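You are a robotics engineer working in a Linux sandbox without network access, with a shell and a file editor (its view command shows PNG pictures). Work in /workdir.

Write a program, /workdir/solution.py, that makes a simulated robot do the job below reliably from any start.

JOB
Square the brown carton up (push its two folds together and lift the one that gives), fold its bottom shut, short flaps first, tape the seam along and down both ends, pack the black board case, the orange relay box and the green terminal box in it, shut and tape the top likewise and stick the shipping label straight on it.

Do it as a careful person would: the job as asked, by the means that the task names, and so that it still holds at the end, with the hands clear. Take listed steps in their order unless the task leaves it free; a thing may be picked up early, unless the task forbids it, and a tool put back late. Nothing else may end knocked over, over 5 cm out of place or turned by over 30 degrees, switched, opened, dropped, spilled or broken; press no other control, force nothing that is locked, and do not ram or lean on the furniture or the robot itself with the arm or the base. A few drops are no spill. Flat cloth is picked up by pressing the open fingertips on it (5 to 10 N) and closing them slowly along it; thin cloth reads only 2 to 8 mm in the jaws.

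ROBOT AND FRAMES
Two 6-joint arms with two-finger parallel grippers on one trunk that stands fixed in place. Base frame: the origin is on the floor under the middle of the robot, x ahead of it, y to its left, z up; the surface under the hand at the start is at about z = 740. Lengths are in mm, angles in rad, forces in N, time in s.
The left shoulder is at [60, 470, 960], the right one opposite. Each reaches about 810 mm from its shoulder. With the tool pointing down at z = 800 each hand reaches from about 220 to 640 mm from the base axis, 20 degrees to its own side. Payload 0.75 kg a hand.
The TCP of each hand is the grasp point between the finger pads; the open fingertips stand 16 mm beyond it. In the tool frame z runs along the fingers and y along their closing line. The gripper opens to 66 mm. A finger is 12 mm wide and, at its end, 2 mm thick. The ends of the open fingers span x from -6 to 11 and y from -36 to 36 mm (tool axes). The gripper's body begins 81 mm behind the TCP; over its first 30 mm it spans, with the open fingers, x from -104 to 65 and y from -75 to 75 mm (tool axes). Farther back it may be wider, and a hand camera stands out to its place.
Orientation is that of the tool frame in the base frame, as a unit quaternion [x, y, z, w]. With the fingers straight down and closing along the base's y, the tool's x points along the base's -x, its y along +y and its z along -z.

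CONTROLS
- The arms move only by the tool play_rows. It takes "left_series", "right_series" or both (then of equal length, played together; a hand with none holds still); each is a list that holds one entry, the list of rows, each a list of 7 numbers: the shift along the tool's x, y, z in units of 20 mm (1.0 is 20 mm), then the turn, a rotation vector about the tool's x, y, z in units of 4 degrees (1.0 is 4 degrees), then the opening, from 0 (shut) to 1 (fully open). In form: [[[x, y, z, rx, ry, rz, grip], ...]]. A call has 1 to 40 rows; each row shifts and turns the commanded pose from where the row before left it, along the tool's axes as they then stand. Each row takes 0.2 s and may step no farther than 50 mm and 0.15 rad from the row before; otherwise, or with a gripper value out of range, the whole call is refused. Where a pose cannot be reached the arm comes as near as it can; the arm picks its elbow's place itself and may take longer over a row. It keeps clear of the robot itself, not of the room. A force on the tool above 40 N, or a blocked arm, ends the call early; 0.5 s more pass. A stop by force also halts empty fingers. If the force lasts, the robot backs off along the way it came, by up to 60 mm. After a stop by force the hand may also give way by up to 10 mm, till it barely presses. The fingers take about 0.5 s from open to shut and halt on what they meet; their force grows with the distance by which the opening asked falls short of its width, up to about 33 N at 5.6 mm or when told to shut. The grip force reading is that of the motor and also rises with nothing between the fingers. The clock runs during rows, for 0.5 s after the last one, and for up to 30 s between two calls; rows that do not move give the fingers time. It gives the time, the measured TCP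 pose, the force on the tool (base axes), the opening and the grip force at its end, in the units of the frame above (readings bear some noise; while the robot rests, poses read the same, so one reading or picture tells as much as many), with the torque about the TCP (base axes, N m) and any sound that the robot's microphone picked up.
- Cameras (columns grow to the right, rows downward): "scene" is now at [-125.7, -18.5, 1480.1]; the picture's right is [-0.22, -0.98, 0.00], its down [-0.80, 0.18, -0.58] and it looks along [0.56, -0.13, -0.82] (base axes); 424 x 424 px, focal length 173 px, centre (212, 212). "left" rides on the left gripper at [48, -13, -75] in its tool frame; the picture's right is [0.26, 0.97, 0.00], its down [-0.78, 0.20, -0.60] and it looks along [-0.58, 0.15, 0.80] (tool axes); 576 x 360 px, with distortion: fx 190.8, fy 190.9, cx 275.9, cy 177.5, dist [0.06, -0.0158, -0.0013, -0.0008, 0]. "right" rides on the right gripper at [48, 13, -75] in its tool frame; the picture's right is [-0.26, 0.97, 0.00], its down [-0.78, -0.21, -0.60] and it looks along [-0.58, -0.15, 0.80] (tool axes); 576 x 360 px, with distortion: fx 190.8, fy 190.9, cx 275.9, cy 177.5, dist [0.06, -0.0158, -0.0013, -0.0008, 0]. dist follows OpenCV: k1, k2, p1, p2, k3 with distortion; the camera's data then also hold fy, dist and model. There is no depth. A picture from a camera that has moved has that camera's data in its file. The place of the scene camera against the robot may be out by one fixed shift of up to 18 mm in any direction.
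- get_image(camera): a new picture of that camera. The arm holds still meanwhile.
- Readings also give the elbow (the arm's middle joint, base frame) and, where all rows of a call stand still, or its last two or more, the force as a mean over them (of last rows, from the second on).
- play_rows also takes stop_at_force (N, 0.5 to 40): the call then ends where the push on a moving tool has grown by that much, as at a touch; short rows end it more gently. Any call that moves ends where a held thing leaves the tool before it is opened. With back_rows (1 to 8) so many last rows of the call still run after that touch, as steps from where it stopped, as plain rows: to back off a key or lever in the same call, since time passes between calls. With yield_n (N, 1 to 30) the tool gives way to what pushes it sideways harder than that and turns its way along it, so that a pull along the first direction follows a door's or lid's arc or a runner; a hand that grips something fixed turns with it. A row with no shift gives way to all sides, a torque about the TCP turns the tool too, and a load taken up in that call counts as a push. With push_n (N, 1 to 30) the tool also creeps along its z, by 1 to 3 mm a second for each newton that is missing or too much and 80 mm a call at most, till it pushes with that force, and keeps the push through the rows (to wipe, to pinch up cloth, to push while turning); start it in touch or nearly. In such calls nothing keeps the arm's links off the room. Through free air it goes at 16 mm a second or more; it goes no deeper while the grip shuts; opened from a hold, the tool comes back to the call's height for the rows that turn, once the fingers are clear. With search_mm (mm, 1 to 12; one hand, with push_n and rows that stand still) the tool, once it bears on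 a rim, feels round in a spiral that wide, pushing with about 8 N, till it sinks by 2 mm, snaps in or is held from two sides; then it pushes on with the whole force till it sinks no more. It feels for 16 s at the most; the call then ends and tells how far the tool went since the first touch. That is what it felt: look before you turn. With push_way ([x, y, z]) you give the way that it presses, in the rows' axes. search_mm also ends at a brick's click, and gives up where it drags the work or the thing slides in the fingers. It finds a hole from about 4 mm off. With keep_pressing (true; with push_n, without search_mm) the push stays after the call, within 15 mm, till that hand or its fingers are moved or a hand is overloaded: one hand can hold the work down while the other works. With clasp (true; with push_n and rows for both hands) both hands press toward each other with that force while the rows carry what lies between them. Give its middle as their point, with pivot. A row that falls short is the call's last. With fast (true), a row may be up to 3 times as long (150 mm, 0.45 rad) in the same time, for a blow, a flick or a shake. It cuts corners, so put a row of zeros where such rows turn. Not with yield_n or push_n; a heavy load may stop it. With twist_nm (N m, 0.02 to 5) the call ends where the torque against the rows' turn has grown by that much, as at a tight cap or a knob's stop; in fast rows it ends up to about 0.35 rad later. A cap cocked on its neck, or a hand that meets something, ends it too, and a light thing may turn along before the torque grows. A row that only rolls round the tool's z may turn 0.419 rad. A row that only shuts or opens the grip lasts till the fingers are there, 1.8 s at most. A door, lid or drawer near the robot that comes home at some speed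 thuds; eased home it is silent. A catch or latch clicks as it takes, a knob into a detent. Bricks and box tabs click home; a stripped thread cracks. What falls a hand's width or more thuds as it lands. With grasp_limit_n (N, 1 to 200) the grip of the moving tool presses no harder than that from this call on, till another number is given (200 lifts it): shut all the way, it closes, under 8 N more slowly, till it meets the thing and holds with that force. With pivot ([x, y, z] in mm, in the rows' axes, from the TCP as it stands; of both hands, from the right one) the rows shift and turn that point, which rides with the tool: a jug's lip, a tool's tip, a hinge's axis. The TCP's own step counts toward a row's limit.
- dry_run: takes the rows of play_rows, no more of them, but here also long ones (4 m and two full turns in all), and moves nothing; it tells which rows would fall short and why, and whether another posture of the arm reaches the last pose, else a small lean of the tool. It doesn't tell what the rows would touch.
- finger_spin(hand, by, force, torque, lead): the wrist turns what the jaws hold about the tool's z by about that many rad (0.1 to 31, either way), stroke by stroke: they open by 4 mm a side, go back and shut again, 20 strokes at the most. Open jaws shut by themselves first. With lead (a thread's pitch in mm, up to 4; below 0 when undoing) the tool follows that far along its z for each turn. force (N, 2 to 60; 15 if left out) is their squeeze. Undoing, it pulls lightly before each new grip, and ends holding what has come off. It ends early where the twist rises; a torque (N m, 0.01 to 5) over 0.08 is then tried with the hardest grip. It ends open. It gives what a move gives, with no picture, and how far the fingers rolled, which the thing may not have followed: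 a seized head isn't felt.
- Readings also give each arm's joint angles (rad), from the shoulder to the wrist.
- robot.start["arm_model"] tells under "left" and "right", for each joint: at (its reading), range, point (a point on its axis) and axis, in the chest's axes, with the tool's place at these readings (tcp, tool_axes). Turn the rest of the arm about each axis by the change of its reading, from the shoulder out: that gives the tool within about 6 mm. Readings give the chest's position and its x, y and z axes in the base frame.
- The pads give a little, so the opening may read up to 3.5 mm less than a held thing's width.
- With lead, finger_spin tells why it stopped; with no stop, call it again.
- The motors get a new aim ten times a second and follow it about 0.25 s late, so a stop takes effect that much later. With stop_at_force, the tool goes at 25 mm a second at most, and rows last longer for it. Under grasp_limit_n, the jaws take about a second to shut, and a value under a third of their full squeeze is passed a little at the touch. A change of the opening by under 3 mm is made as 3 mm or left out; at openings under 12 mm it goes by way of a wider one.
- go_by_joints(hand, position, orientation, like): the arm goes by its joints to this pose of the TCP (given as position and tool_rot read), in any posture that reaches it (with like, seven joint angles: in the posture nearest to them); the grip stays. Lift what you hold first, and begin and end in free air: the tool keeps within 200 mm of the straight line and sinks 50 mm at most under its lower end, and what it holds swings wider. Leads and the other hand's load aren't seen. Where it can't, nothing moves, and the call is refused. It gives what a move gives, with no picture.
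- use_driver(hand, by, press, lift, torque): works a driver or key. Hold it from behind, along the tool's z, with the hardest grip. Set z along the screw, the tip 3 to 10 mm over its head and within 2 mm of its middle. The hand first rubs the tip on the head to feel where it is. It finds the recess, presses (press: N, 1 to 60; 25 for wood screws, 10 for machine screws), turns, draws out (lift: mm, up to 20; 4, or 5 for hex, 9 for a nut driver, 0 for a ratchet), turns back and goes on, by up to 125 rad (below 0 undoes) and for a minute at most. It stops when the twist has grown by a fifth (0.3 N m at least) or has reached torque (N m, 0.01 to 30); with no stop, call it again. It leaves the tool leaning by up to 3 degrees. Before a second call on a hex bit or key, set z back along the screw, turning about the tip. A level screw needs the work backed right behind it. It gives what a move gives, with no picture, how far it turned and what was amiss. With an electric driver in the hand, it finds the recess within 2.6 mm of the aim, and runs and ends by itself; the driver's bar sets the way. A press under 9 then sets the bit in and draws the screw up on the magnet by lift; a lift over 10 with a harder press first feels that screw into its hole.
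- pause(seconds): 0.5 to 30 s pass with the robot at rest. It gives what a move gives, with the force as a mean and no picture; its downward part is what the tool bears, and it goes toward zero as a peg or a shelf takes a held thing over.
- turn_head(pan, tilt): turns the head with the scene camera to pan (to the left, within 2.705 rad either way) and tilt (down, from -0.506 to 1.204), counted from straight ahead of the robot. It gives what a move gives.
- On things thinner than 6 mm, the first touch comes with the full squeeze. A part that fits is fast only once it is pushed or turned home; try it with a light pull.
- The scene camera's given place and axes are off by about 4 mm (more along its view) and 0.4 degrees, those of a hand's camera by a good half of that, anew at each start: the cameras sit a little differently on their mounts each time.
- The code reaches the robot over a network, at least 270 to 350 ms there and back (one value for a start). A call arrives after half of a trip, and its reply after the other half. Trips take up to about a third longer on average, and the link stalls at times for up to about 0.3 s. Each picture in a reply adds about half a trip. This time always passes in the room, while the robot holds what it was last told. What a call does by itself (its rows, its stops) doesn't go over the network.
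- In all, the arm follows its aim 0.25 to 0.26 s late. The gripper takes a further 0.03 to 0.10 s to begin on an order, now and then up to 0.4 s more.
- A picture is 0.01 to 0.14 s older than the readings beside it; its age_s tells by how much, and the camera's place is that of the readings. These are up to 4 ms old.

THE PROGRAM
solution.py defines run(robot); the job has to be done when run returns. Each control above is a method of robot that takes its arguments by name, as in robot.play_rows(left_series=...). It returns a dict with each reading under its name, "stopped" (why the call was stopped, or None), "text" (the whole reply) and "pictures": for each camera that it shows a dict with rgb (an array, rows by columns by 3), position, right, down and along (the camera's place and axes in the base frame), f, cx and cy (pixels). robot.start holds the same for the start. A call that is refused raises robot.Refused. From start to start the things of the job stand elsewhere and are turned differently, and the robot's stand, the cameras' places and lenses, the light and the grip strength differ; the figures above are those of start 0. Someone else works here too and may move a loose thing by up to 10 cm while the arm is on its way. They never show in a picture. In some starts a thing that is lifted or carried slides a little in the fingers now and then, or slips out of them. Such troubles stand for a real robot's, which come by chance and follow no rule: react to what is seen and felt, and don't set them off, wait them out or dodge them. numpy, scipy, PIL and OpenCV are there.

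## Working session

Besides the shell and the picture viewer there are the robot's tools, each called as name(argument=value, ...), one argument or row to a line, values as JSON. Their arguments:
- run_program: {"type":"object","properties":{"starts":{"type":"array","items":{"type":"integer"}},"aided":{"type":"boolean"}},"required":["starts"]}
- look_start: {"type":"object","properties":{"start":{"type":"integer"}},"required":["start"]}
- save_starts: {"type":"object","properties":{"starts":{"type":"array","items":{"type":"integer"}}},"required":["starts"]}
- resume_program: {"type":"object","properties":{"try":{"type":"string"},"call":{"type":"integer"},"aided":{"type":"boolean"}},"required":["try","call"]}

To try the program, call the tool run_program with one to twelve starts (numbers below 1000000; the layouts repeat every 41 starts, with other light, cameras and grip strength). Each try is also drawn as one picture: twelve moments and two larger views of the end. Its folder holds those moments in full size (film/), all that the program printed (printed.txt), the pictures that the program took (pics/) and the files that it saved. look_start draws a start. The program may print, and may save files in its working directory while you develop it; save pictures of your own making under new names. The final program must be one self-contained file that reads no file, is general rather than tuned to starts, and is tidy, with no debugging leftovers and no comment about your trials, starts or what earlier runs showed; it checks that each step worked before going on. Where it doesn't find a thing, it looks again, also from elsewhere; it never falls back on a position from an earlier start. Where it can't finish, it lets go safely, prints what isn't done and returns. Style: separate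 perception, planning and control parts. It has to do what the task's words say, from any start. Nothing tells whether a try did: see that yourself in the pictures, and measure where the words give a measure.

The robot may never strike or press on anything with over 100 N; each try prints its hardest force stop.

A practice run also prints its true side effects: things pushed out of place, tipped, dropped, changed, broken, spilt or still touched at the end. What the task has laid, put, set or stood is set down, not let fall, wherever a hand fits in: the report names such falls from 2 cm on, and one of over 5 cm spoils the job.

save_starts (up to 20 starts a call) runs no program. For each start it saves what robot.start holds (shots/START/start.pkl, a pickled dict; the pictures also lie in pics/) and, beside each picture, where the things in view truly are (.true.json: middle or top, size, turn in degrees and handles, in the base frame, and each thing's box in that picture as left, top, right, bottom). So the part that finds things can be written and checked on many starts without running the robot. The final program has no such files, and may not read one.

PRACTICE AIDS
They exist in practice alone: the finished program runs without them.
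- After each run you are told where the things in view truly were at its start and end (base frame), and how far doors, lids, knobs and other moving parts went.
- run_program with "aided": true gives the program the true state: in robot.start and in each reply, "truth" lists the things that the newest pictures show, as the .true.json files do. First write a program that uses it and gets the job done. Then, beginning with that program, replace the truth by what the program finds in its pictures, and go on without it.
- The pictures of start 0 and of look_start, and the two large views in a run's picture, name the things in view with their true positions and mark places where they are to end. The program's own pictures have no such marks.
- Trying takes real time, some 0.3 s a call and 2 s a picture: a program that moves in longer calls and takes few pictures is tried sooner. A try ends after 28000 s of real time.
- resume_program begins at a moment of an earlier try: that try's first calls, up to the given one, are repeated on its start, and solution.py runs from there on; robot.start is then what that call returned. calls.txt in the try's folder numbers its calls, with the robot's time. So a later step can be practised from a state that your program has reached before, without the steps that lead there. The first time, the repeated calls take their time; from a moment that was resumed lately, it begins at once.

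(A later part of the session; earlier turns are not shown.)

```bash
cd /workdir && cat src/control.py src/hands.py src/eyes.py src/things.py src/carton.py
```

```text
# ---------------------------------------------------------------- control: the soft arms
SAG = np.radians(vec(0, 0.15, 0.125, 0.42, 0.1, 0))         # rad a joint gives per N m of the arm's weight
DRAG = np.radians(vec(0.09, 0.15, 0.35, 0.18, 0.2, 0.22))   # rad a joint trails its aim, by friction
LOAD_DRAG = np.radians(vec(0, 0.088, 0, 0, 0, 0))           # and that much more per N m
GIVE = np.radians(vec(0.75, 0.22, 0.14, 0.55, 0.3, 0))      # rad a joint gives per N m of a push


class Arm:
    """One arm: where it truly is, and what must be commanded to bring it to a true pose."""

    def __init__(self, hand, reading):
        self.hand = hand
        self.zero = np.zeros(6)        # the true joint angles less the read ones
        self.trim = np.zeros(6)        # the learnt rest of the tracking error
        self.read(reading)
        self.opening = min(OPEN, self.gap)
        self.stand()

    def read(self, reading):
        self.q_read = np.delete(np.array(reading[self.hand + "_joint angles"], float), 2)
        self.gap = reading[self.hand + "_finger_gap"]

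    def stand(self):
        """Take the place where the arm stands for its goal; what the robot aims at is then only roughly known."""
        self.goal, self.push = self.q, NO_PUSH
        self.heading = np.zeros(6)     # the way each joint last went
        self.aim, self.exact = tool_pose(self.hand, self.q_read), False

    def calibrate(self, zero):
        self.goal, self.zero = self.goal + zero - self.zero, zero

    @property
    def q(self):
        return self.q_read + self.zero

    @property
    def pose(self):
        return tool_pose(self.hand, self.q)

    @property
    def target(self):
        return tool_pose(self.hand, self.goal)

    def holds(self, width):
        return max(width / 3, width - 5) < self.gap < width + 5

    def command(self, q, push):
        """Take q as the next goal, pushing with that force there, and give the pose to command for it."""
        self.heading = np.clip(self.heading + (q - self.goal) / np.radians(0.15), -1, 1)
        self.goal, self.push = q, push
        torques = weight_torques(self.hand, q)
        lead = (DRAG + LOAD_DRAG * np.abs(torques)) * self.heading - SAG * torques - self.trim
        lead += GIVE * joint_torques(self.hand, q, [(5, self.target @ (12 * Z), push)])
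        return tool_pose(self.hand, q - self.zero + lead)

    def learn(self):
        """Take the present miss into the trim, so that the next command makes it good."""
        miss = self.q - self.goal
        large = np.abs(miss) > np.radians(0.07)
        self.trim = np.clip(self.trim + miss * large, -0.06, 0.06)
        self.heading = np.where(large, -np.sign(miss), self.heading)


class Rig:
    """Both arms and the cameras."""

    def __init__(self, robot):
        self.robot = robot
        self.arms = {hand: Arm(hand, robot.start) for hand in HANDS}
        self.mounts = dict.fromkeys(HANDS + ("scene",), Pose())     # a camera's true pose in the frame given for it
        self.heard = ""

    def call(self, name, **arguments):
        try:
            reply = getattr(self.robot, name)(**arguments)
        except self.robot.Refused as refusal:
            raise Trouble(f"{name} was refused: {refusal}") from None
        self.heard += str(reply.get("heard", ""))
        if "left_position" in reply:
            for arm in self.arms.values():
                arm.read(reply)
        if reply.get("stopped") or "short by" in reply["text"]:
            for hand, arm in self.arms.items():
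                if hand + "_series" in arguments or arguments.get("hand") == hand:
                    arm.stand()
            raise Trouble(f"a move ended early: {reply.get('stopped') or 'it was out of reach'}")
        return reply

    def look(self, camera):
        return View(self.call("get_image", camera=camera)["pictures"][camera], self.mounts[camera], self.arms.get(camera))

    def play(self, paths, rest=0):
        """Run equally long lists of (joint angles, opening, push), easing into the end, and rest for some rows."""
        aims = [[(self.arms[hand].command(q, push), opening) for q, opening, push in path] for hand, path in paths.items()]
        arms, steps, rows = [self.arms[hand] for hand in paths], list(zip(*aims)), {hand: [] for hand in paths}
        for step in steps:
            size = np.max([vec(*arm.aim.gap(pose)) / (48, 8.2) for arm, (pose, _) in zip(arms, step)])
            shares = [1 / left for left in range(int(size) + 1, 0, -1)]
            if step is steps[-1]:
                shares[-1:] = [0.55, 0.67] * int(size > 0.03) + [1] * (1 + rest)
            for arm, (pose, opening) in zip(arms, step):
                for share in shares:
                    via = arm.aim.toward(pose, share)
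                    shift = arm.aim.inv() @ via
                    rows[arm.hand].append(np.r_[shift.p / 20, np.degrees(rotvec(shift.R)) / 4, opening / OPEN].round(9).tolist())
                    arm.aim, arm.opening = via, opening
        for first in range(0, len(rows[arms[0].hand]), 40):
            self.call("play_rows", **{hand + "_series": [series[first:first + 40]] for hand, series in rows.items()})

    def move(self, left=None, right=None, pace=20, turn=5, rest=0, settle=0, holds=None):
        """Go in straight lines through waypoints, at most pace mm and turn degrees a row.

        A waypoint is a pose, an opening, a force to push with, or a tuple of these. Then the hands may settle;
        and holds is the width of what the right hand, or else the left one, has to have in its fingers."""
        ways, paths = {}, {}
        for arm, way in zip(self.arms.values(), (left, right)):
            if way is not None:
                now = (arm.target, arm.opening, arm.push)
                ways[arm.hand], paths[arm.hand] = [now] + waypoints(way, *now), [(arm.goal,)]
        for i in range(max(map(len, ways.values())) - 1):
            legs = {hand: (way[min(i, len(way) - 1)], way[min(i + 1, len(way) - 1)]) for hand, way in ways.items()}
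            count = 1 + int(np.max([vec(*a[0].gap(b[0]), np.linalg.norm(b[2] - a[2])) / (pace, turn, 3)
                                    for a, b in legs.values()]) - 1e-3)
            for hand, ((start, _, before), (end, opening, push)) in legs.items():
                for share in np.arange(1, count + 1) / count:
                    q = solve_arm(hand, start.toward(end, share), paths[hand][-1][0])
                    if joint_room(q) < 0:
                        raise Trouble(f"the {hand} arm cannot reach {end.p.round()}")
                    paths[hand].append((q, opening, before + share * (push - before)))
        self.play({hand: path[1:] for hand, path in paths.items()}, rest)
        if settle:
            self.settle(*ways, height=settle)
        holder = self.arms[list(ways)[-1]]
        if holds and not holder.holds(holds):
            raise Trouble(f"the {holder.hand} fingers read {holder.gap:.0f} mm instead of {holds:.0f} mm")

    def settle(self, *hands, height=1.5):
        """Make good what the soft joints fall short of the goal; only in free air."""
        for _ in range(3):
            off = [arm for arm in map(self.arms.get, hands)
                   if (vec(*arm.pose.gap(arm.target), abs(arm.pose.p[2] - arm.target.p[2])) > (1.5, 0.75, height)).any()]
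            for arm in off:
                arm.learn()
            if off:
                self.play({arm.hand: [(arm.goal, arm.opening, arm.push)] for arm in off})

    def swing(self, hand, way, rest=0):
        """Go by the joints through a list of joint angles; rows cannot pass a straight wrist."""
        arm = self.arms[hand]
        arm.trim = np.zeros(6)
        self.play({hand: [(q, arm.opening, NO_PUSH) for a, b in zip([arm.goal] + way, way)
                          for q in np.linspace(a, b, int(np.abs((b - a) * JOINT_PACE).max()) + 2)[1:]]}, rest)

    def jump(self, hand, q):
        """Go to nearby joint angles by the robot's own way; after that, its aim is known exactly."""
        arm = self.arms[hand]
        moved = copy.copy(arm)
        aim = moved.command(q, NO_PUSH)
        self.call("go_by_joints", hand=hand, position=aim.p.tolist(), orientation=Rotation.from_matrix(aim.R).as_quat().tolist(),
                  like=np.insert(q - arm.zero, 2, 0).tolist())
        arm.goal, arm.heading, arm.push, arm.aim, arm.exact = q, moved.heading, NO_PUSH, aim, True
# ---------------------------------------------------------------- control: moving through the room
LOW_THINGS = block((200, -1500, 600), (1100, 600, BENCH + 60))          # what may lie on the bench unseen
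FAR_THINGS = block((600, -1500, 600), (1100, 600, BENCH + 270))         # and stand at its back


class Hands:
    """Takes the arms through plans, and through free air to where those begin."""

    def __init__(self, rig, world):
        self.rig, self.world, self.arms = rig, world, rig.arms

    def obstacles(self, hand):
        other = self.arms["left" if hand == "right" else "right"]
        return (FURNITURE + [LOW_THINGS, self.world.map.leaflet if self.world.map else FAR_THINGS] + self.world.blocks()
                + arm_blocks(other.hand, other.goal, other.gap) + self.world.load(other.hand, other.target))

    def travel(self, hand, q, margin=25, rest=0):
        arm, blocks = self.arms[hand], self.obstacles(hand)
        skin = np.vstack([hand_points(arm.gap)] + [points_on([item]) for item in self.world.load(hand, Pose())])
        if arm.goal[4] * q[4] < 0:
            self.rig.swing(hand, find_route(hand, arm.goal, hub(arm.goal), skin, blocks, margin))
            self.rig.jump(hand, hub(q))
        self.rig.swing(hand, find_route(hand, arm.goal, q, skin, blocks, margin), rest)

    def park(self, *hands):
        for arm in map(self.arms.get, hands):
            if not np.allclose(arm.goal, PARK, atol=0.1):
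                self.travel(arm.hand, PARK, 40)
            if not arm.exact:
                self.rig.jump(arm.hand, PARK + 0.05 * np.eye(6)[4])

    def approach(self, plan, hands=HANDS):
        """Bring the hands to where a plan begins, in postures that last through it."""
        hands = [hand for hand in hands if course(plan[:1], hand)]
        for hand in hands:
            (path, room), opening = follow_plan(hand, plan), course(plan, hand)[0][1]
            if room <= 0:
                raise Trouble(f"the {hand} arm cannot reach all the way")
            if hand not in self.world.loads and opening != self.arms[hand].opening:
                self.rig.move(**{hand: opening})
            self.travel(hand, path[0])
        self.rig.settle(*hands)

    def perform(self, plan):
        for stage in plan:
            self.rig.move(**stage)

    def run(self, plan):
        self.approach(plan)
        self.perform(plan[1:])

    def point_camera(self, hand, points, eye):
        """Show some points to a free hand's camera, from near that eye; whether that can be done."""
        q = viewpoint(hand, self.arms[hand].goal, points, eye, self.obstacles(hand))
        if q is not None:
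            self.rig.move(**{hand: OPEN})
            self.travel(hand, q, rest=1)
        return q is not None

    def back_off(self, hand, mm=60):
        """Stop pushing, open the fingers a little if they hold something, and draw the hand back."""
        arm = self.arms[hand]
        if arm.gap > arm.opening + 1:
            self.rig.move(**{hand: (arm.gap + 27, NO_PUSH)}, rest=1)
        self.world.loads.pop(hand, None)
        ways = ([arm.target.backed(15 * share), arm.target.backed(mm * share).shifted(mm * (1 - share) * Z)] for share in (1, 0.5, 0))
        way, _ = choose(ways, lambda way: joint_room(solve_arm(hand, way[-1], arm.goal)), 0.02)
        self.rig.move(**{hand: [(way[0], NO_PUSH), way[1]]}, pace=10)
# ---------------------------------------------------------------- control: looking
THINGS = (FEEDER, GUN) + BOXES


class Eyes:
    """Takes pictures and keeps what is known of the bench up to date with them."""

    def __init__(self, rig, world):
        self.rig, self.world = rig, world

    def seeing(self, view, *wanted):
        """The view, knowing that the arms and all known things but the wanted ones may stand in its way."""
        view = copy.copy(view)
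        view.hidden = self.world.blocks(*wanted)
        for hand, arm in self.rig.arms.items():
            view.hidden += finger_blocks(arm.pose, arm.gap) if hand == view.camera else arm_blocks(hand, arm.q, arm.gap)
            view.hidden += self.world.load(hand, arm.pose, *wanted)
        return view

    def views(self, cameras, *wanted):
        return [self.seeing(self.rig.look(camera), *wanted) for camera in cameras]

    def flat_carton(self, view):
        """Search a view of the whole bench for the flat carton."""
        carton, likeness = search_carton(self.seeing(view, Carton), Carton(np.zeros(3)), *WHOLE_BENCH, np.arange(-180, 0, 8.0))
        if likeness > 0.55:
            self.world.carton = carton
        return likeness > 0.55

    def calibrate(self, views):
        """Learn the joints' zeros and the cameras' mounts from views of the flat carton, and which way round that lies."""
        parts, flat, agreements = calibrate(views, self.world.carton)
        close = [view for view in views if view.camera != "scene"]
        if slot_darkness(close, other_way_round(flat)) > slot_darkness(close, flat):
            parts, flat, agreements = calibrate(views, other_way_round(flat))
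        if np.percentile(agreements, 15) < 0.5:
            raise Trouble("the views of the flat carton do not agree")
        for camera, (zero, self.rig.mounts[camera]) in parts.items():
            if camera in HANDS:
                self.rig.arms[camera].calibrate(zero)
        self.world.carton = flat

    def bench(self):
        self.world.map = BenchMap(*self.views(["scene"]), points_on(self.world.blocks(Carton)))

    def carton(self, view, guesses, give=5.0):
        """Find the carton in a view, near one of the states that it may be in."""
        view = self.seeing(view, Carton)

        def fits():
            yield max((fit_carton([view], guess, give) for guess in guesses), key=lambda fit: fit[1])
            for guess in guesses:
                start, _ = search_carton(view, guess, guess.place[:2], NEARBY, guess.place[2] + np.arange(-48, 49, 8))
                yield fit_carton([view], start, give)

        (carton, _), agree = choose(fits(), lambda fit: fit[1], 0.72)
        if agree > 0.58:
            self.world.carton = carton
        return agree > 0.58

    def thing(self, view, shape):
        """Find a thing on the bench in a view: near where it was, else anywhere."""
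        view, last, bench = self.seeing(view, shape), self.world.places.get(shape), self.world.map
        regions = BENCH_PARTS if last is None else [(last.p[:2], NEARBY)] + BENCH_PARTS
        finds = (search_thing(view, shape, *region) for region in regions)
        found, likeness = choose((find for find in finds if not bench or bench.free(find[0].p[None]) > -10), lambda find: find[1], 0.77)
        if likeness > 0.72:
            fitted, agree = fit_thing([view], shape, found[0])
            self.world.places[shape] = fitted if agree > 0.5 else found[0]
        return likeness > 0.72

    def closely(self, shape, hand):
        """Whether a hand's camera shows a thing about where it was; it is then known more exactly."""
        pose, agree = fit_thing(self.views([hand], shape), shape, self.world.places[shape])
        if agree > 0.55:
            self.world.places[shape] = pose
        return agree > 0.55

    def gun_grip(self):
        """The right tool's pose on the gun in its fingers."""
        own = self.rig.look("right").coarse()
        grip, agree = fit_gun_grip(self.views(["scene", "left"], GUN) + [own], self.rig.arms["right"].pose, self.world.loads["right"][1])
        if agree > 0.35:
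            self.world.loads["right"] = GUN, grip
        return self.world.loads["right"][1]

    def share(self, camera, points, paint, *wanted):
        return share_of(self.views([camera], *wanted), points, paint)
# ---------------------------------------------------------------- models: the other things
def block(low, high):
    """A block is the pose of its middle and half its size."""
    low, high = np.array(low, float), np.array(high, float)
    return Pose((low + high) / 2), (high - low) / 2


def disc(x, y, radius, low, high, count):
    """Blocks that together make an upright cylinder."""
    half = vec(radius, radius * np.tan(np.pi / 2 / count), (high - low) / 2)
    return [(Pose((x, y, (low + high) / 2), rot(Z, 180 * k / count)), half) for k in range(count)]


def placed(pose, blocks):
    return [(pose @ place, half) for place, half in blocks]


def lattice(*ranges):
    return np.array(list(itertools.product(*(np.linspace(*r) for r in ranges))))


def points_on(blocks, spacing=40):
    return np.vstack([pose @ lattice(*((-h, h, int(2 * h / spacing) + 2) for h in half)) for pose, half in blocks])


class Shape:
    """A rigid thing: a few blocks that hold it, and its blocks by their paint. Its origin lies on the bench when it rests."""

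    def __init__(self, name, period, hull, **parts):
        self.name, self.period, self.hull, self.parts = name, period, hull, parts
        self.size = np.ptp(points_on(hull), axis=0)

    def painted(self, pose):
        return {paint: placed(pose, blocks) for paint, blocks in self.parts.items()}


def small_box(name, paint, *size):
    half = vec(*size) / 2
    body = [(Pose(half[2] * Z), half)]
    return Shape(name, 180, body, **{paint: body}, print=[(Pose(size[2] * Z), half * vec(0.86, 0.78, 0))])


BOXES = (small_box("black board case", "black", 120, 54, 26), small_box("orange relay box", "orange", 82, 50, 34),
         small_box("green terminal box", "green", 72, 46, 30))
LABEL = Shape("shipping label", 180, [block((-57, -38, 0), (57, 38, 0))], white=[block((-57, -38, 0), (57, 38, 0))])
LABEL_ON_FEEDER = Pose((-27, 0, 74.5))         # x runs from the label's free end into the feeder
FEEDER = Shape("label feeder", 360, [block((-59, -60, 0), (59, 60, 75)), block((-86, -38, 70), (-59, 38, 75))],
               black=[block((-51, -59, 0), (56, 59, 72))], white=placed(LABEL_ON_FEEDER, LABEL.hull))
GUN = Shape("tape gun", 360, [block((-152, -28, 12), (-20, -5, 45)), block((-35, -45, 0), (93, 64, 56)),
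                              block((93, -63, 0), (154, 10, 56))],
            steel=[block((-35, -36, 0), (110, -15, 3)), block((95, -63, 0), (154, -30, 3))],
            tape=disc(39.4, 10.6, 53, 4.5, 53.5, 12), hub=disc(39.4, 10.6, 35, 54, 55, 4), roller=disc(141, -50, 13, 4.5, 53.5, 2),
            blue=[(Pose((-85, -16.4, 28.5)), vec(65, 11, 16) - cut) for cut in ((1, 3, 0), (1, 0, 3))])
ROLLER = vec(141, -50, 29)                     # the middle of the gun's roller
GUN_GRIP = Pose((-55, -17, 20), axes(-Z, x=X))  # the tool's pose on the gun
# ---------------------------------------------------------------- models: the carton
BENCH = 740.0                                  # height of the bench top
LENGTH, WIDTH, HEIGHT, BOARD, FLAP = 220.0, 150.0, 96.0, 3.2, 76.0
SUNK = 3.6                                     # a short flap's crease lies that much below a long flap's
FRONT, RIGHT, BACK, LEFT = range(4)
LYING, BOTTOM_UP, UPRIGHT = 0.0, HEIGHT / 2 + FLAP, (HEIGHT + BOARD) / 2       # standing, its middle is that high
OPEN_FLAPS, SHUT_FLAPS = (0.0,) * 4, (90.0,) * 4
WALL_AXES = np.column_stack([-X, Z, Y])


def resting(x, y, turn):
    return Pose((x, y, BENCH), rot(Z, turn))


def place_of(pose):
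    """x, y and turn of a pose."""
    return vec(*pose.p[:2], np.degrees(np.arctan2(pose.R[1, 0], pose.R[0, 0])))


@dataclasses.dataclass
class Carton:
    """The carton. Its pose lies in its middle: x to the right wall, y to the back wall, z to the upper flaps.

    Lying, it rests on its front wall, whose middle is the place, and its bottom flaps are the upper ones.
    angle is that of the front left corner. A flap's angle is 0 when open and 90 when shut."""
    place: np.ndarray
    stance: float = LYING
    angle: float = 2.0
    upper: tuple = OPEN_FLAPS

    def __post_init__(self):
        self.pose = resting(*self.place) @ Pose(self.stance * Z)
        if self.stance == LYING:
            self.pose = self.pose @ Pose(BOARD * Z, rot(X, 90)) @ Pose(WIDTH / 2 * rot(Z, self.angle)[:, 0])
        self.top = self.pose @ Pose(UPRIGHT * Z)

    def but(self, **changes):
        return dataclasses.replace(self, **changes)

    def wall(self, side):
        """The middle of a wall: x along its creases, y to its upper flap, z inward."""
        middle = WIDTH / 2 * rot(Z, self.angle)[:, 0] if side in (FRONT, BACK) else LENGTH / 2 * X
        heading = 180 * (side // 2) + self.angle * (side % 2)
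        return self.pose @ Pose(middle if side in (RIGHT, BACK) else -middle, rot(Z, heading) @ WALL_AXES) @ Pose(-BOARD / 2 * Z)

    def flap(self, side, fold, end=1):
        """The middle of the crease of an upper flap (end 1) or a lower one (-1), with the wall's axes folded along."""
        return self.wall(side) @ Pose(end * (HEIGHT / 2 - SUNK * (side % 2)) * Y, rot(X, end * fold))

    def blocks(self):
        """The twelve panels: wall, upper flap and lower flap of each side."""
        blocks = []
        for side, span in enumerate((LENGTH, WIDTH) * 2):
            blocks.append((self.wall(side), vec(span / 2, HEIGHT / 2 - SUNK * (side % 2), BOARD / 2)))
            for end, fold in ((1, self.upper[side]), (-1, 90 * (self.stance == UPRIGHT))):
                blocks.append((self.flap(side, fold, end) @ Pose(end * FLAP / 2 * Y), vec(span / 2 - 3, FLAP / 2, BOARD / 2)))
        return blocks

    def painted(self):
        return {"card": self.blocks()}
```

```bash
cd /workdir && cat src/layout.py; cat mk; cat exp/stop1.py
```

```text
# ---------------------------------------------------------------- planning: where things go
# Places (x, y, turn) at which both arms work best; the nearest one that this bench has room for is taken.
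FLAT_SPOT, WORK_SPOT, PACK_SPOT = vec(405, -130, -68), vec(385, -160, -65), vec(385, -255, -110)
SHARED_SPOT, GUN_SPOT = vec(335, -35, 155), vec(460, -600, 0)
TURNING_SHIFT = vec(0, -50, 0)
ROOM_FOR_BOXES = 420                           # the bench that is wanted left of the flat carton's place
GUN_POINTS = GUN_GRIP.inv() @ points_on(GUN.hull)


def around(place, xs, ys, turns, best=np.zeros(3)):
    """Places on a lattice of steps from this one, those nearest to the best step first."""
    steps = lattice(xs, ys, turns)
    return place + steps[np.argsort(np.linalg.norm((steps - best) * vec(1, 1, 2), axis=1), kind="stable")]


def low(*clouds):
    """Those points that are low enough to meet a thing on the bench."""
    cloud = np.vstack(clouds)
    return cloud[cloud[:, 2] < BENCH + 110]


def room_for(shape, pose, cloud):
    return distances(cloud, placed(pose, shape.hull)).min()


def squaring_sweep(flat, work):
    lying, standing = squared(flat), Carton(work, BOTTOM_UP, 88)
    body = lying.pose.inv() @ points_on(lying.blocks())
    return low(sweep(Squaring(flat).plan()), points_on(flat.blocks()),
               *(pose @ body for pose in standing_poses(lying, standing, np.linspace(0, 1, 6), 0)))


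def shifting_sweep(carton, start, end):
    return low(*(points_on(carton.but(place=place).blocks()) for place in np.linspace(start, end, 9)))


def turned_over(carton):
    return Carton(carton.place + TURNING_SHIFT, UPRIGHT, 90)


def turning_sweep(carton):
    goal = turned_over(carton)
    body = goal.pose.inv() @ points_on(goal.blocks())
    return low(sweep(plan_turning(carton, goal)), *(turning_pose(carton, goal, share, 0) @ body for share in np.linspace(0, 1, 13)))


def plan_folding(carton):
    """The folding of the first three flaps, all of which the left hand has to reach without letting go."""
    plan = plan_left_flap(carton)
    for planner in (plan_right_flap, plan_front_flap):
        plan += [dict(left=stage.get("left")) for stage in planner(carton, course(plan, "left")[-1][0])]
    return plan


def plan_taping(carton):
    return plan_rolling(carton, GUN_GRIP, [leg for way, legs in tape_strokes(carton) for leg in [way] + legs])


def choose_pinch(carton, goal, wanted):
    """How to take the back flap to bring the standing carton to the goal: as wanted, if the arm can."""
    def merit(pinch):
        plan = plan_pinching(carton, *pinch)
        return ease_of(plan + plan_shifting(carton, plan[1]["right"], goal))

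    return choose([wanted, *itertools.product((25, 70, -30), (45, 25, 8, -25), (1, -1))], merit, 0.03)[0]


def choose_gun_roll(gun, carton):
    """How far the hand has to lean to take the gun, so that its wrist lasts through the taping; and the arm's ease then."""
    return choose((6, 9, 12, 15), lambda roll: ease_of(plan_gun_grasp(gun, roll) + plan_gun_lifting(gun, carton)), 0.1)


def choose_label_turn(feeder, carton, blocks):
    """From how far to the left the hand had best take the label; and its room then."""
    def merit(turn):
        taking = plan_label_taking(feeder, turn)
        path, room = follow_plan("left", taking + plan_label_laying(label_goal(carton), turn))
        yield 200 * room
        if room > 0:
            yield min(clearances("left", path[0], hand_points(24), blocks).min(), distances(sweep(taking), blocks).min())

    return choose((0, 20, 35, -15), merit, 25)


def grasp_merit(hand, tool, blocks):
    """How well a hand can take or leave a box at this pose: above 0 it can."""
    path, room = follow(hand, [tool.shifted(65 * Z), tool])
    if room < 0.08:
        return -1.0
    clear = min(clearances(hand, path[-1], hand_points(OPEN), blocks).min(), clearances(hand, path[-1], PALM_POINTS, FURNITURE).min())
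    return min(100 * room, 2 * clear - 6, np.degrees(path[-1][2]) - 45, 25) + 15 * (-tool.R[2, 2] - 1) - 5 * (path[-1][4] < 0)


def good_picks(hand, box, pose, blocks):
    """The best few grips with which a hand can take a box at this pose, each as (merit, hand, grip)."""
    grips = [(box_grip(end, lean, camera, -share * box.size[0]), 12 * share)
             for end, lean, camera, share in itertools.product((1, -1), (15, 25, 35, 45), (1, -1), (0, 0.15, 0.3))]
    picks = [(grasp_merit(hand, pose @ grip, blocks) - cost, hand, grip) for grip, cost in grips]
    return sorted((pick for pick in picks if pick[0] > 0), key=lambda pick: -pick[0])[:7]


def pick_merit(box, pose, blocks):
    return max((pick[0] for hand in HANDS for pick in good_picks(hand, box, pose, blocks)), default=0)


def choose_packing_grip(box, pose, blocks):
    return choose((packing_grip(box, end) for end in (1, -1)), lambda grip: grasp_merit("right", pose @ grip, blocks), 15)


class Layout:
    """Where the carton is squared, worked on and packed on this bench, where the gun rests, and the room that all this takes."""

    def __init__(self, world):
        self.world = world
        self.fixed = placed(world.places[FEEDER], FEEDER.hull) + [world.map.leaflet]
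        narrow = np.clip(ROOM_FOR_BOXES + FLAT_SPOT[1] - world.map.left, 0, 60)
        self.work, _ = choose(around(WORK_SPOT, (-40, 40, 9), (-30, 20, 6), (-6, 6, 3), -narrow / 3 * Y), self.work_merits, 15)
        self.flat, _ = choose(around(FLAT_SPOT, (-45, 45, 7), (-80, 20, 6), (-8, 8, 5), -narrow * Y), self.flat_merits, 15)
        self.pack, _ = choose(around(PACK_SPOT, (-20, 50, 8), (0, 0, 1), (0, 0, 1)), self.pack_merits, 15)
        upright = Carton(self.work, UPRIGHT, 90)
        self.taken = low(squaring_sweep(Carton(self.flat), self.work), turning_sweep(Carton(self.work, BOTTOM_UP, 90, SHUT_FLAPS)),
                         shifting_sweep(upright, self.work, self.pack))

    def footing(self, carton, overhang):
        """15 for a carton that overhangs the bench by that much, and more for less."""
        base = points_on(carton.blocks())
        return 15 + overhang + self.world.map.free(base[base[:, 2] < BENCH + 10]).min()

    def work_merits(self, place):
        bottom_up, shut = Carton(place, BOTTOM_UP, 90, SHUT_FLAPS), Carton(place, UPRIGHT, 90, SHUT_FLAPS)
        yield self.footing(shut, 35)
        yield from (14 + 200 * ease_of(plan_folding(carton)) for carton in (bottom_up, shut))
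        for carton in (bottom_up, shut):
            yield from (5 + 50 * ease_of(plan) for plan in (plan_back_flap(carton), plan_steadying(carton, BACK)))
        turning = plan_turning(bottom_up, turned_over(bottom_up))
        yield from (200 * ease_of(turning), 10 + distances(sweep(turning), FURNITURE[1:]).min())
        yield distances(low(turning_sweep(bottom_up), sweep(plan_taping(shut), GUN_POINTS)), self.fixed).min()
        yield choose_label_turn(self.world.places[FEEDER], shut, shut.blocks())[1]

    def flat_merits(self, place):
        flat = Carton(place)
        yield self.footing(flat, 65)
        yield distances(points_on(flat.blocks()), self.fixed).min()
        yield 6 + 150 * ease_of(plan_standing(squared(flat), Carton(self.work, BOTTOM_UP, 88)))
        yield distances(squaring_sweep(flat, self.work), self.fixed).min()
        yield 150 * ease_of(Squaring(flat).plan())

    def pack_merits(self, place):
        carton = Carton(place, UPRIGHT, 90)
        yield self.footing(carton, 25)
        yield distances(shifting_sweep(carton, self.work, place), self.fixed).min()

    def suits(self, flat):
        """Whether the flat carton can be squared where it lies."""
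        return ((np.abs(flat.place - self.flat) < (45, 35, 12)).all()
                and min(self.flat_merits(flat.place)) > min(15, *self.flat_merits(self.flat)) - 7)

    def stroke(self, flat, end):
        """The plan that drags the flat carton to the end, with both hands if it has to turn; None if there is none."""
        boxes, turned = self.world.blocks(Carton, GUN), flat.pose.gap(end.pose)[1] > 1

        def holds(hand):
            for spot in lattice((-90, 240, 7), (-95, 95, 5), (7, 7, 1)):
                plan = plan_dragging(hand, spot, flat.place, end.place)
                ends = np.array([resting(*carton.place) @ spot for carton in (flat, end)])
                path, room = follow_plan(hand, plan)
                if room > 0.06 and min(q[2] for q in path) > 0.8 and self.world.map.free(ends).min() > 15:
                    cloud = sweep(plan)
                    if distances(cloud, self.fixed).min() > 8:
                        yield plan, ends, 150 * (distances(cloud, boxes).min() < 12) + 600 * max(0, 0.15 - room, 1 - path[0][2])

        def merit(group):
            ends, cost = np.array([ends for _, ends, _ in group]), sum(cost for *_, cost in group)
            apart = (ends[0] - ends[-1])[:, 1].min()
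            return apart - np.linalg.norm(ends[:, 0].mean(0) - flat.pose.p) - cost if apart > 110 or not turned else -np.inf

        before, meanwhile = (distances(shifting_sweep(flat, flat.place, c.place), self.fixed).min() for c in (flat, end))
        if meanwhile > min(before - 2, 5) and (turned or flat.pose.gap(end.pose)[0] > 8):
            options = [list(holds(hand)) for hand in HANDS]
            group, _ = choose(itertools.product(*options) if turned else zip(sum(options, [])), merit, np.inf)
            return group and together([plan for plan, *_ in group])

    def choose_drag(self, flat):
        """The next stroke that brings the flat carton nearer to its place, as a plan; and the carton after it."""
        home, turn = Carton(self.flat).pose.p, np.clip(wrap(self.flat[2] - flat.place[2]), -45, 45)
        shared = home + (-100 - self.flat[1]) * Y          # both hands reach it there

        def moved(middle, degrees=0):
            shift = LEVEL * (middle - flat.pose.p)
            return flat.but(place=place_of(resting(*flat.place).turned(rot(Z, degrees), flat.pose.p).shifted(shift)))

        def turns(middle):
            return (moved(goal, share * turn) for share in (1, 0.5) for goal in (home, shared, (home + middle) / 2, middle))

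        ends = [moved(home), moved((home + flat.pose.p) / 2)]
        if not self.suits(ends[0]):
            stops = (moved(middle) for middle in around(shared, (-60, 20, 5), (-180, 0, 7), (0, 0, 1)))
            ends = itertools.chain(turns(flat.pose.p), (stop for stop in stops if self.stroke(flat, stop)
                                                        and any(self.stroke(stop, end) for end in turns(stop.pose.p))))
        for end in itertools.chain(ends, [moved(flat.pose.p + (home - flat.pose.p) * X)]):
            if plan := self.stroke(flat, end):
                return plan, end
        raise Trouble("no hand can drag the flat carton")

    def choose_gun_rest(self, gun, cloud):
        """A place for the gun, out of a cloud of points, from which it can be worked: where it lies, if that will do."""
        carton, others = Carton(self.work, BOTTOM_UP, 90, SHUT_FLAPS), self.world.blocks(GUN) + self.fixed

        def merit(pose):
            hull = placed(pose, GUN.hull)
            room = min(distances(cloud, hull).min() + (3 if pose is gun else -3), self.world.map.free(points_on(hull)).min() + 15)
            if room < 0 or pose is gun:
                return min(room, 200 * choose_gun_roll(pose, carton)[1])
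            way = np.vstack([step @ points_on(GUN.hull) for step in between(gun, pose, 30, 10)])
            return min(room, 200 * choose_gun_roll(pose, carton)[1], distances(way, others).min() + 15)

        places = around(GUN_SPOT, (-40, 60, 6), (-60, 80, 8), (-10, 10, 3))
        return choose([gun] + [resting(*place) for place in places], merit, 15)[0]

    def choose_nudge(self, box):
        """A stroke that drags a box, which no hand can take, to where one can; and the box's pose after it."""
        pose, blocks = self.world.places[box], self.world.blocks(box) + self.fixed
        start, hull = place_of(pose), points_on(box.hull)

        def merit(option):
            hand, end, spot = option
            way = np.vstack([resting(*place) @ hull for place in np.linspace(start, end, 8)])
            yield 8 + 4 * (distances(way, blocks).min() - min(distances(pose @ hull, blocks).min(), 10))
            yield 18 + self.world.map.free(resting(*end) @ hull).min()
            plan = plan_dragging(hand, spot, start, end)
            path, room = follow_plan(hand, plan)
            yield min(100 * room, np.degrees(path[0][2]) - 35) if room > 0 else -1
            yield min(distances(sweep(plan), blocks).min(), clearances(hand, path[0], PALM_POINTS, blocks).min())
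            yield pick_merit(box, resting(*end), blocks)

        options = itertools.product(around(start, (-160, 60, 12), (-140, 140, 15), (0, 0, 1)), HANDS,
                                    box.size * lattice((-0.25, 0.25, 3), (0, 0, 1), (1, 1, 1))[[1, 0, 2]])
        (hand, end, spot), most = choose(((hand, end, spot) for end, hand, spot in options), merit, 7.5)
        if most <= 0:
            raise Trouble(f"no hand can take the {box.name}")
        return plan_dragging(hand, spot, start, end), resting(*end)

    def choose_move(self, box, places, wanted):
        """A hand, a grip and a goal for moving a box to the first free one of the places that is wanted; None if there is none."""
        pose, blocks = self.world.places[box], self.world.blocks(box) + self.fixed
        picks = sorted(good_picks("left", box, pose, blocks) + good_picks("right", box, pose, blocks), key=lambda pick: -pick[0])
        later = self.world.blocks(box, Carton) + self.fixed + Carton(self.pack, UPRIGHT, 90).blocks()

        def leaves_room(goal):
            """Whether the box at the goal, and those next to it, can be taken again."""
            hull = placed(goal, box.hull)
            return pick_merit(box, goal, later) > 3 and all(
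                pick_merit(other, at, self.world.blocks(box, other) + hull) > 0 for other, at in self.world.places.items()
                if other in BOXES and other is not box and room_for(other, at, points_on(hull)) < 45)

        def options():
            for place in places:
                goal = resting(*place)
                points = goal @ points_on(box.hull)
                if (self.world.map.free(points).min() > -12 and distances(points, blocks).min() > 12
                        and wanted(goal) and leaves_room(goal)):
                    yield from ((merit, hand, grip, goal @ Pose(R=rot(Z, turn))) for merit, hand, grip in picks for turn in (0, 180))

        best, merit = choose(options(), lambda o: min(o[0], grasp_merit(o[1], o[3] @ o[2], blocks)), min(12, picks[0][0]))
        return best[1:] if merit > 0 else None

    def choose_handing(self, box):
        """A move that takes a box to where the right hand can take it for packing, and the left one can reach."""
        blocks = self.world.blocks(box) + self.fixed
        return self.choose_move(box, around(SHARED_SPOT, (-30, 90, 9), (-60, 60, 9), (-40, 40, 5)),
                                lambda goal: choose_packing_grip(box, goal, blocks)[1] > 10)

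    def choose_parking(self, box, cloud):
        """A move that takes a box out of a cloud of points, for good if it can; or else to where the left hand can take it on."""
        pose, whole = self.world.places[box], np.vstack([cloud, self.taken])
        places = lattice((280, 620, 18), (-470, 370, 43), (0, 150, 6))
        places = places[np.argsort(np.linalg.norm(places[:, :2] - pose.p[:2], axis=1), kind="stable")]
        return (self.choose_move(box, places, lambda goal: room_for(box, goal, whole) > 18)
                or self.choose_move(box, places, lambda goal: room_for(box, goal, cloud) > 18)
                or (None if good_picks("left", box, pose, self.world.blocks(box)) else self.choose_handing(box)))
#!/usr/bin/env python3
"""mk [RUN STEP [CALL]] [stop=N] [exp=file] | mk final"""
import sys,os,subprocess,time
os.chdir('/workdir'); a=[x for x in sys.argv[1:] if '=' not in x]; k=dict(x.split('=') for x in sys.argv[1:] if '=' in x)
text='\n\n'.join(open('src/%s.py'%f).read() for f in open('src/ORDER').read().split())
if a!=['final']:
    text+='\n\n'+open('src/dev.py').read()+(open(k['exp']).read() if 'exp' in k else ''); args=''
    if a:
        g={}; exec(compile(text,'x','exec'),g); d=os.path.basename(g['run_dir'](a[0]))
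        n=[r[1] for r in g['records'](d) if r[0]=='step' and r[2]==int(a[1])][-1]
        args=',%r,%s,%s'%(d,a[1],a[2] if len(a)>2 else n); print('resume',d,'call',a[2] if len(a)>2 else n)
    text+='\ndef run(robot): dev_run(robot%s,stop=%s)\n'%(args,k.get('stop'))
open('solution.py','w').write(text); compile(text,'solution.py','exec'); print(time.strftime('%T'),len(text.split('\n')),'lines')
def experiment(job):
    try: job.steps()[0][1]()
    except Trouble as t: log('! Trouble',t)
```

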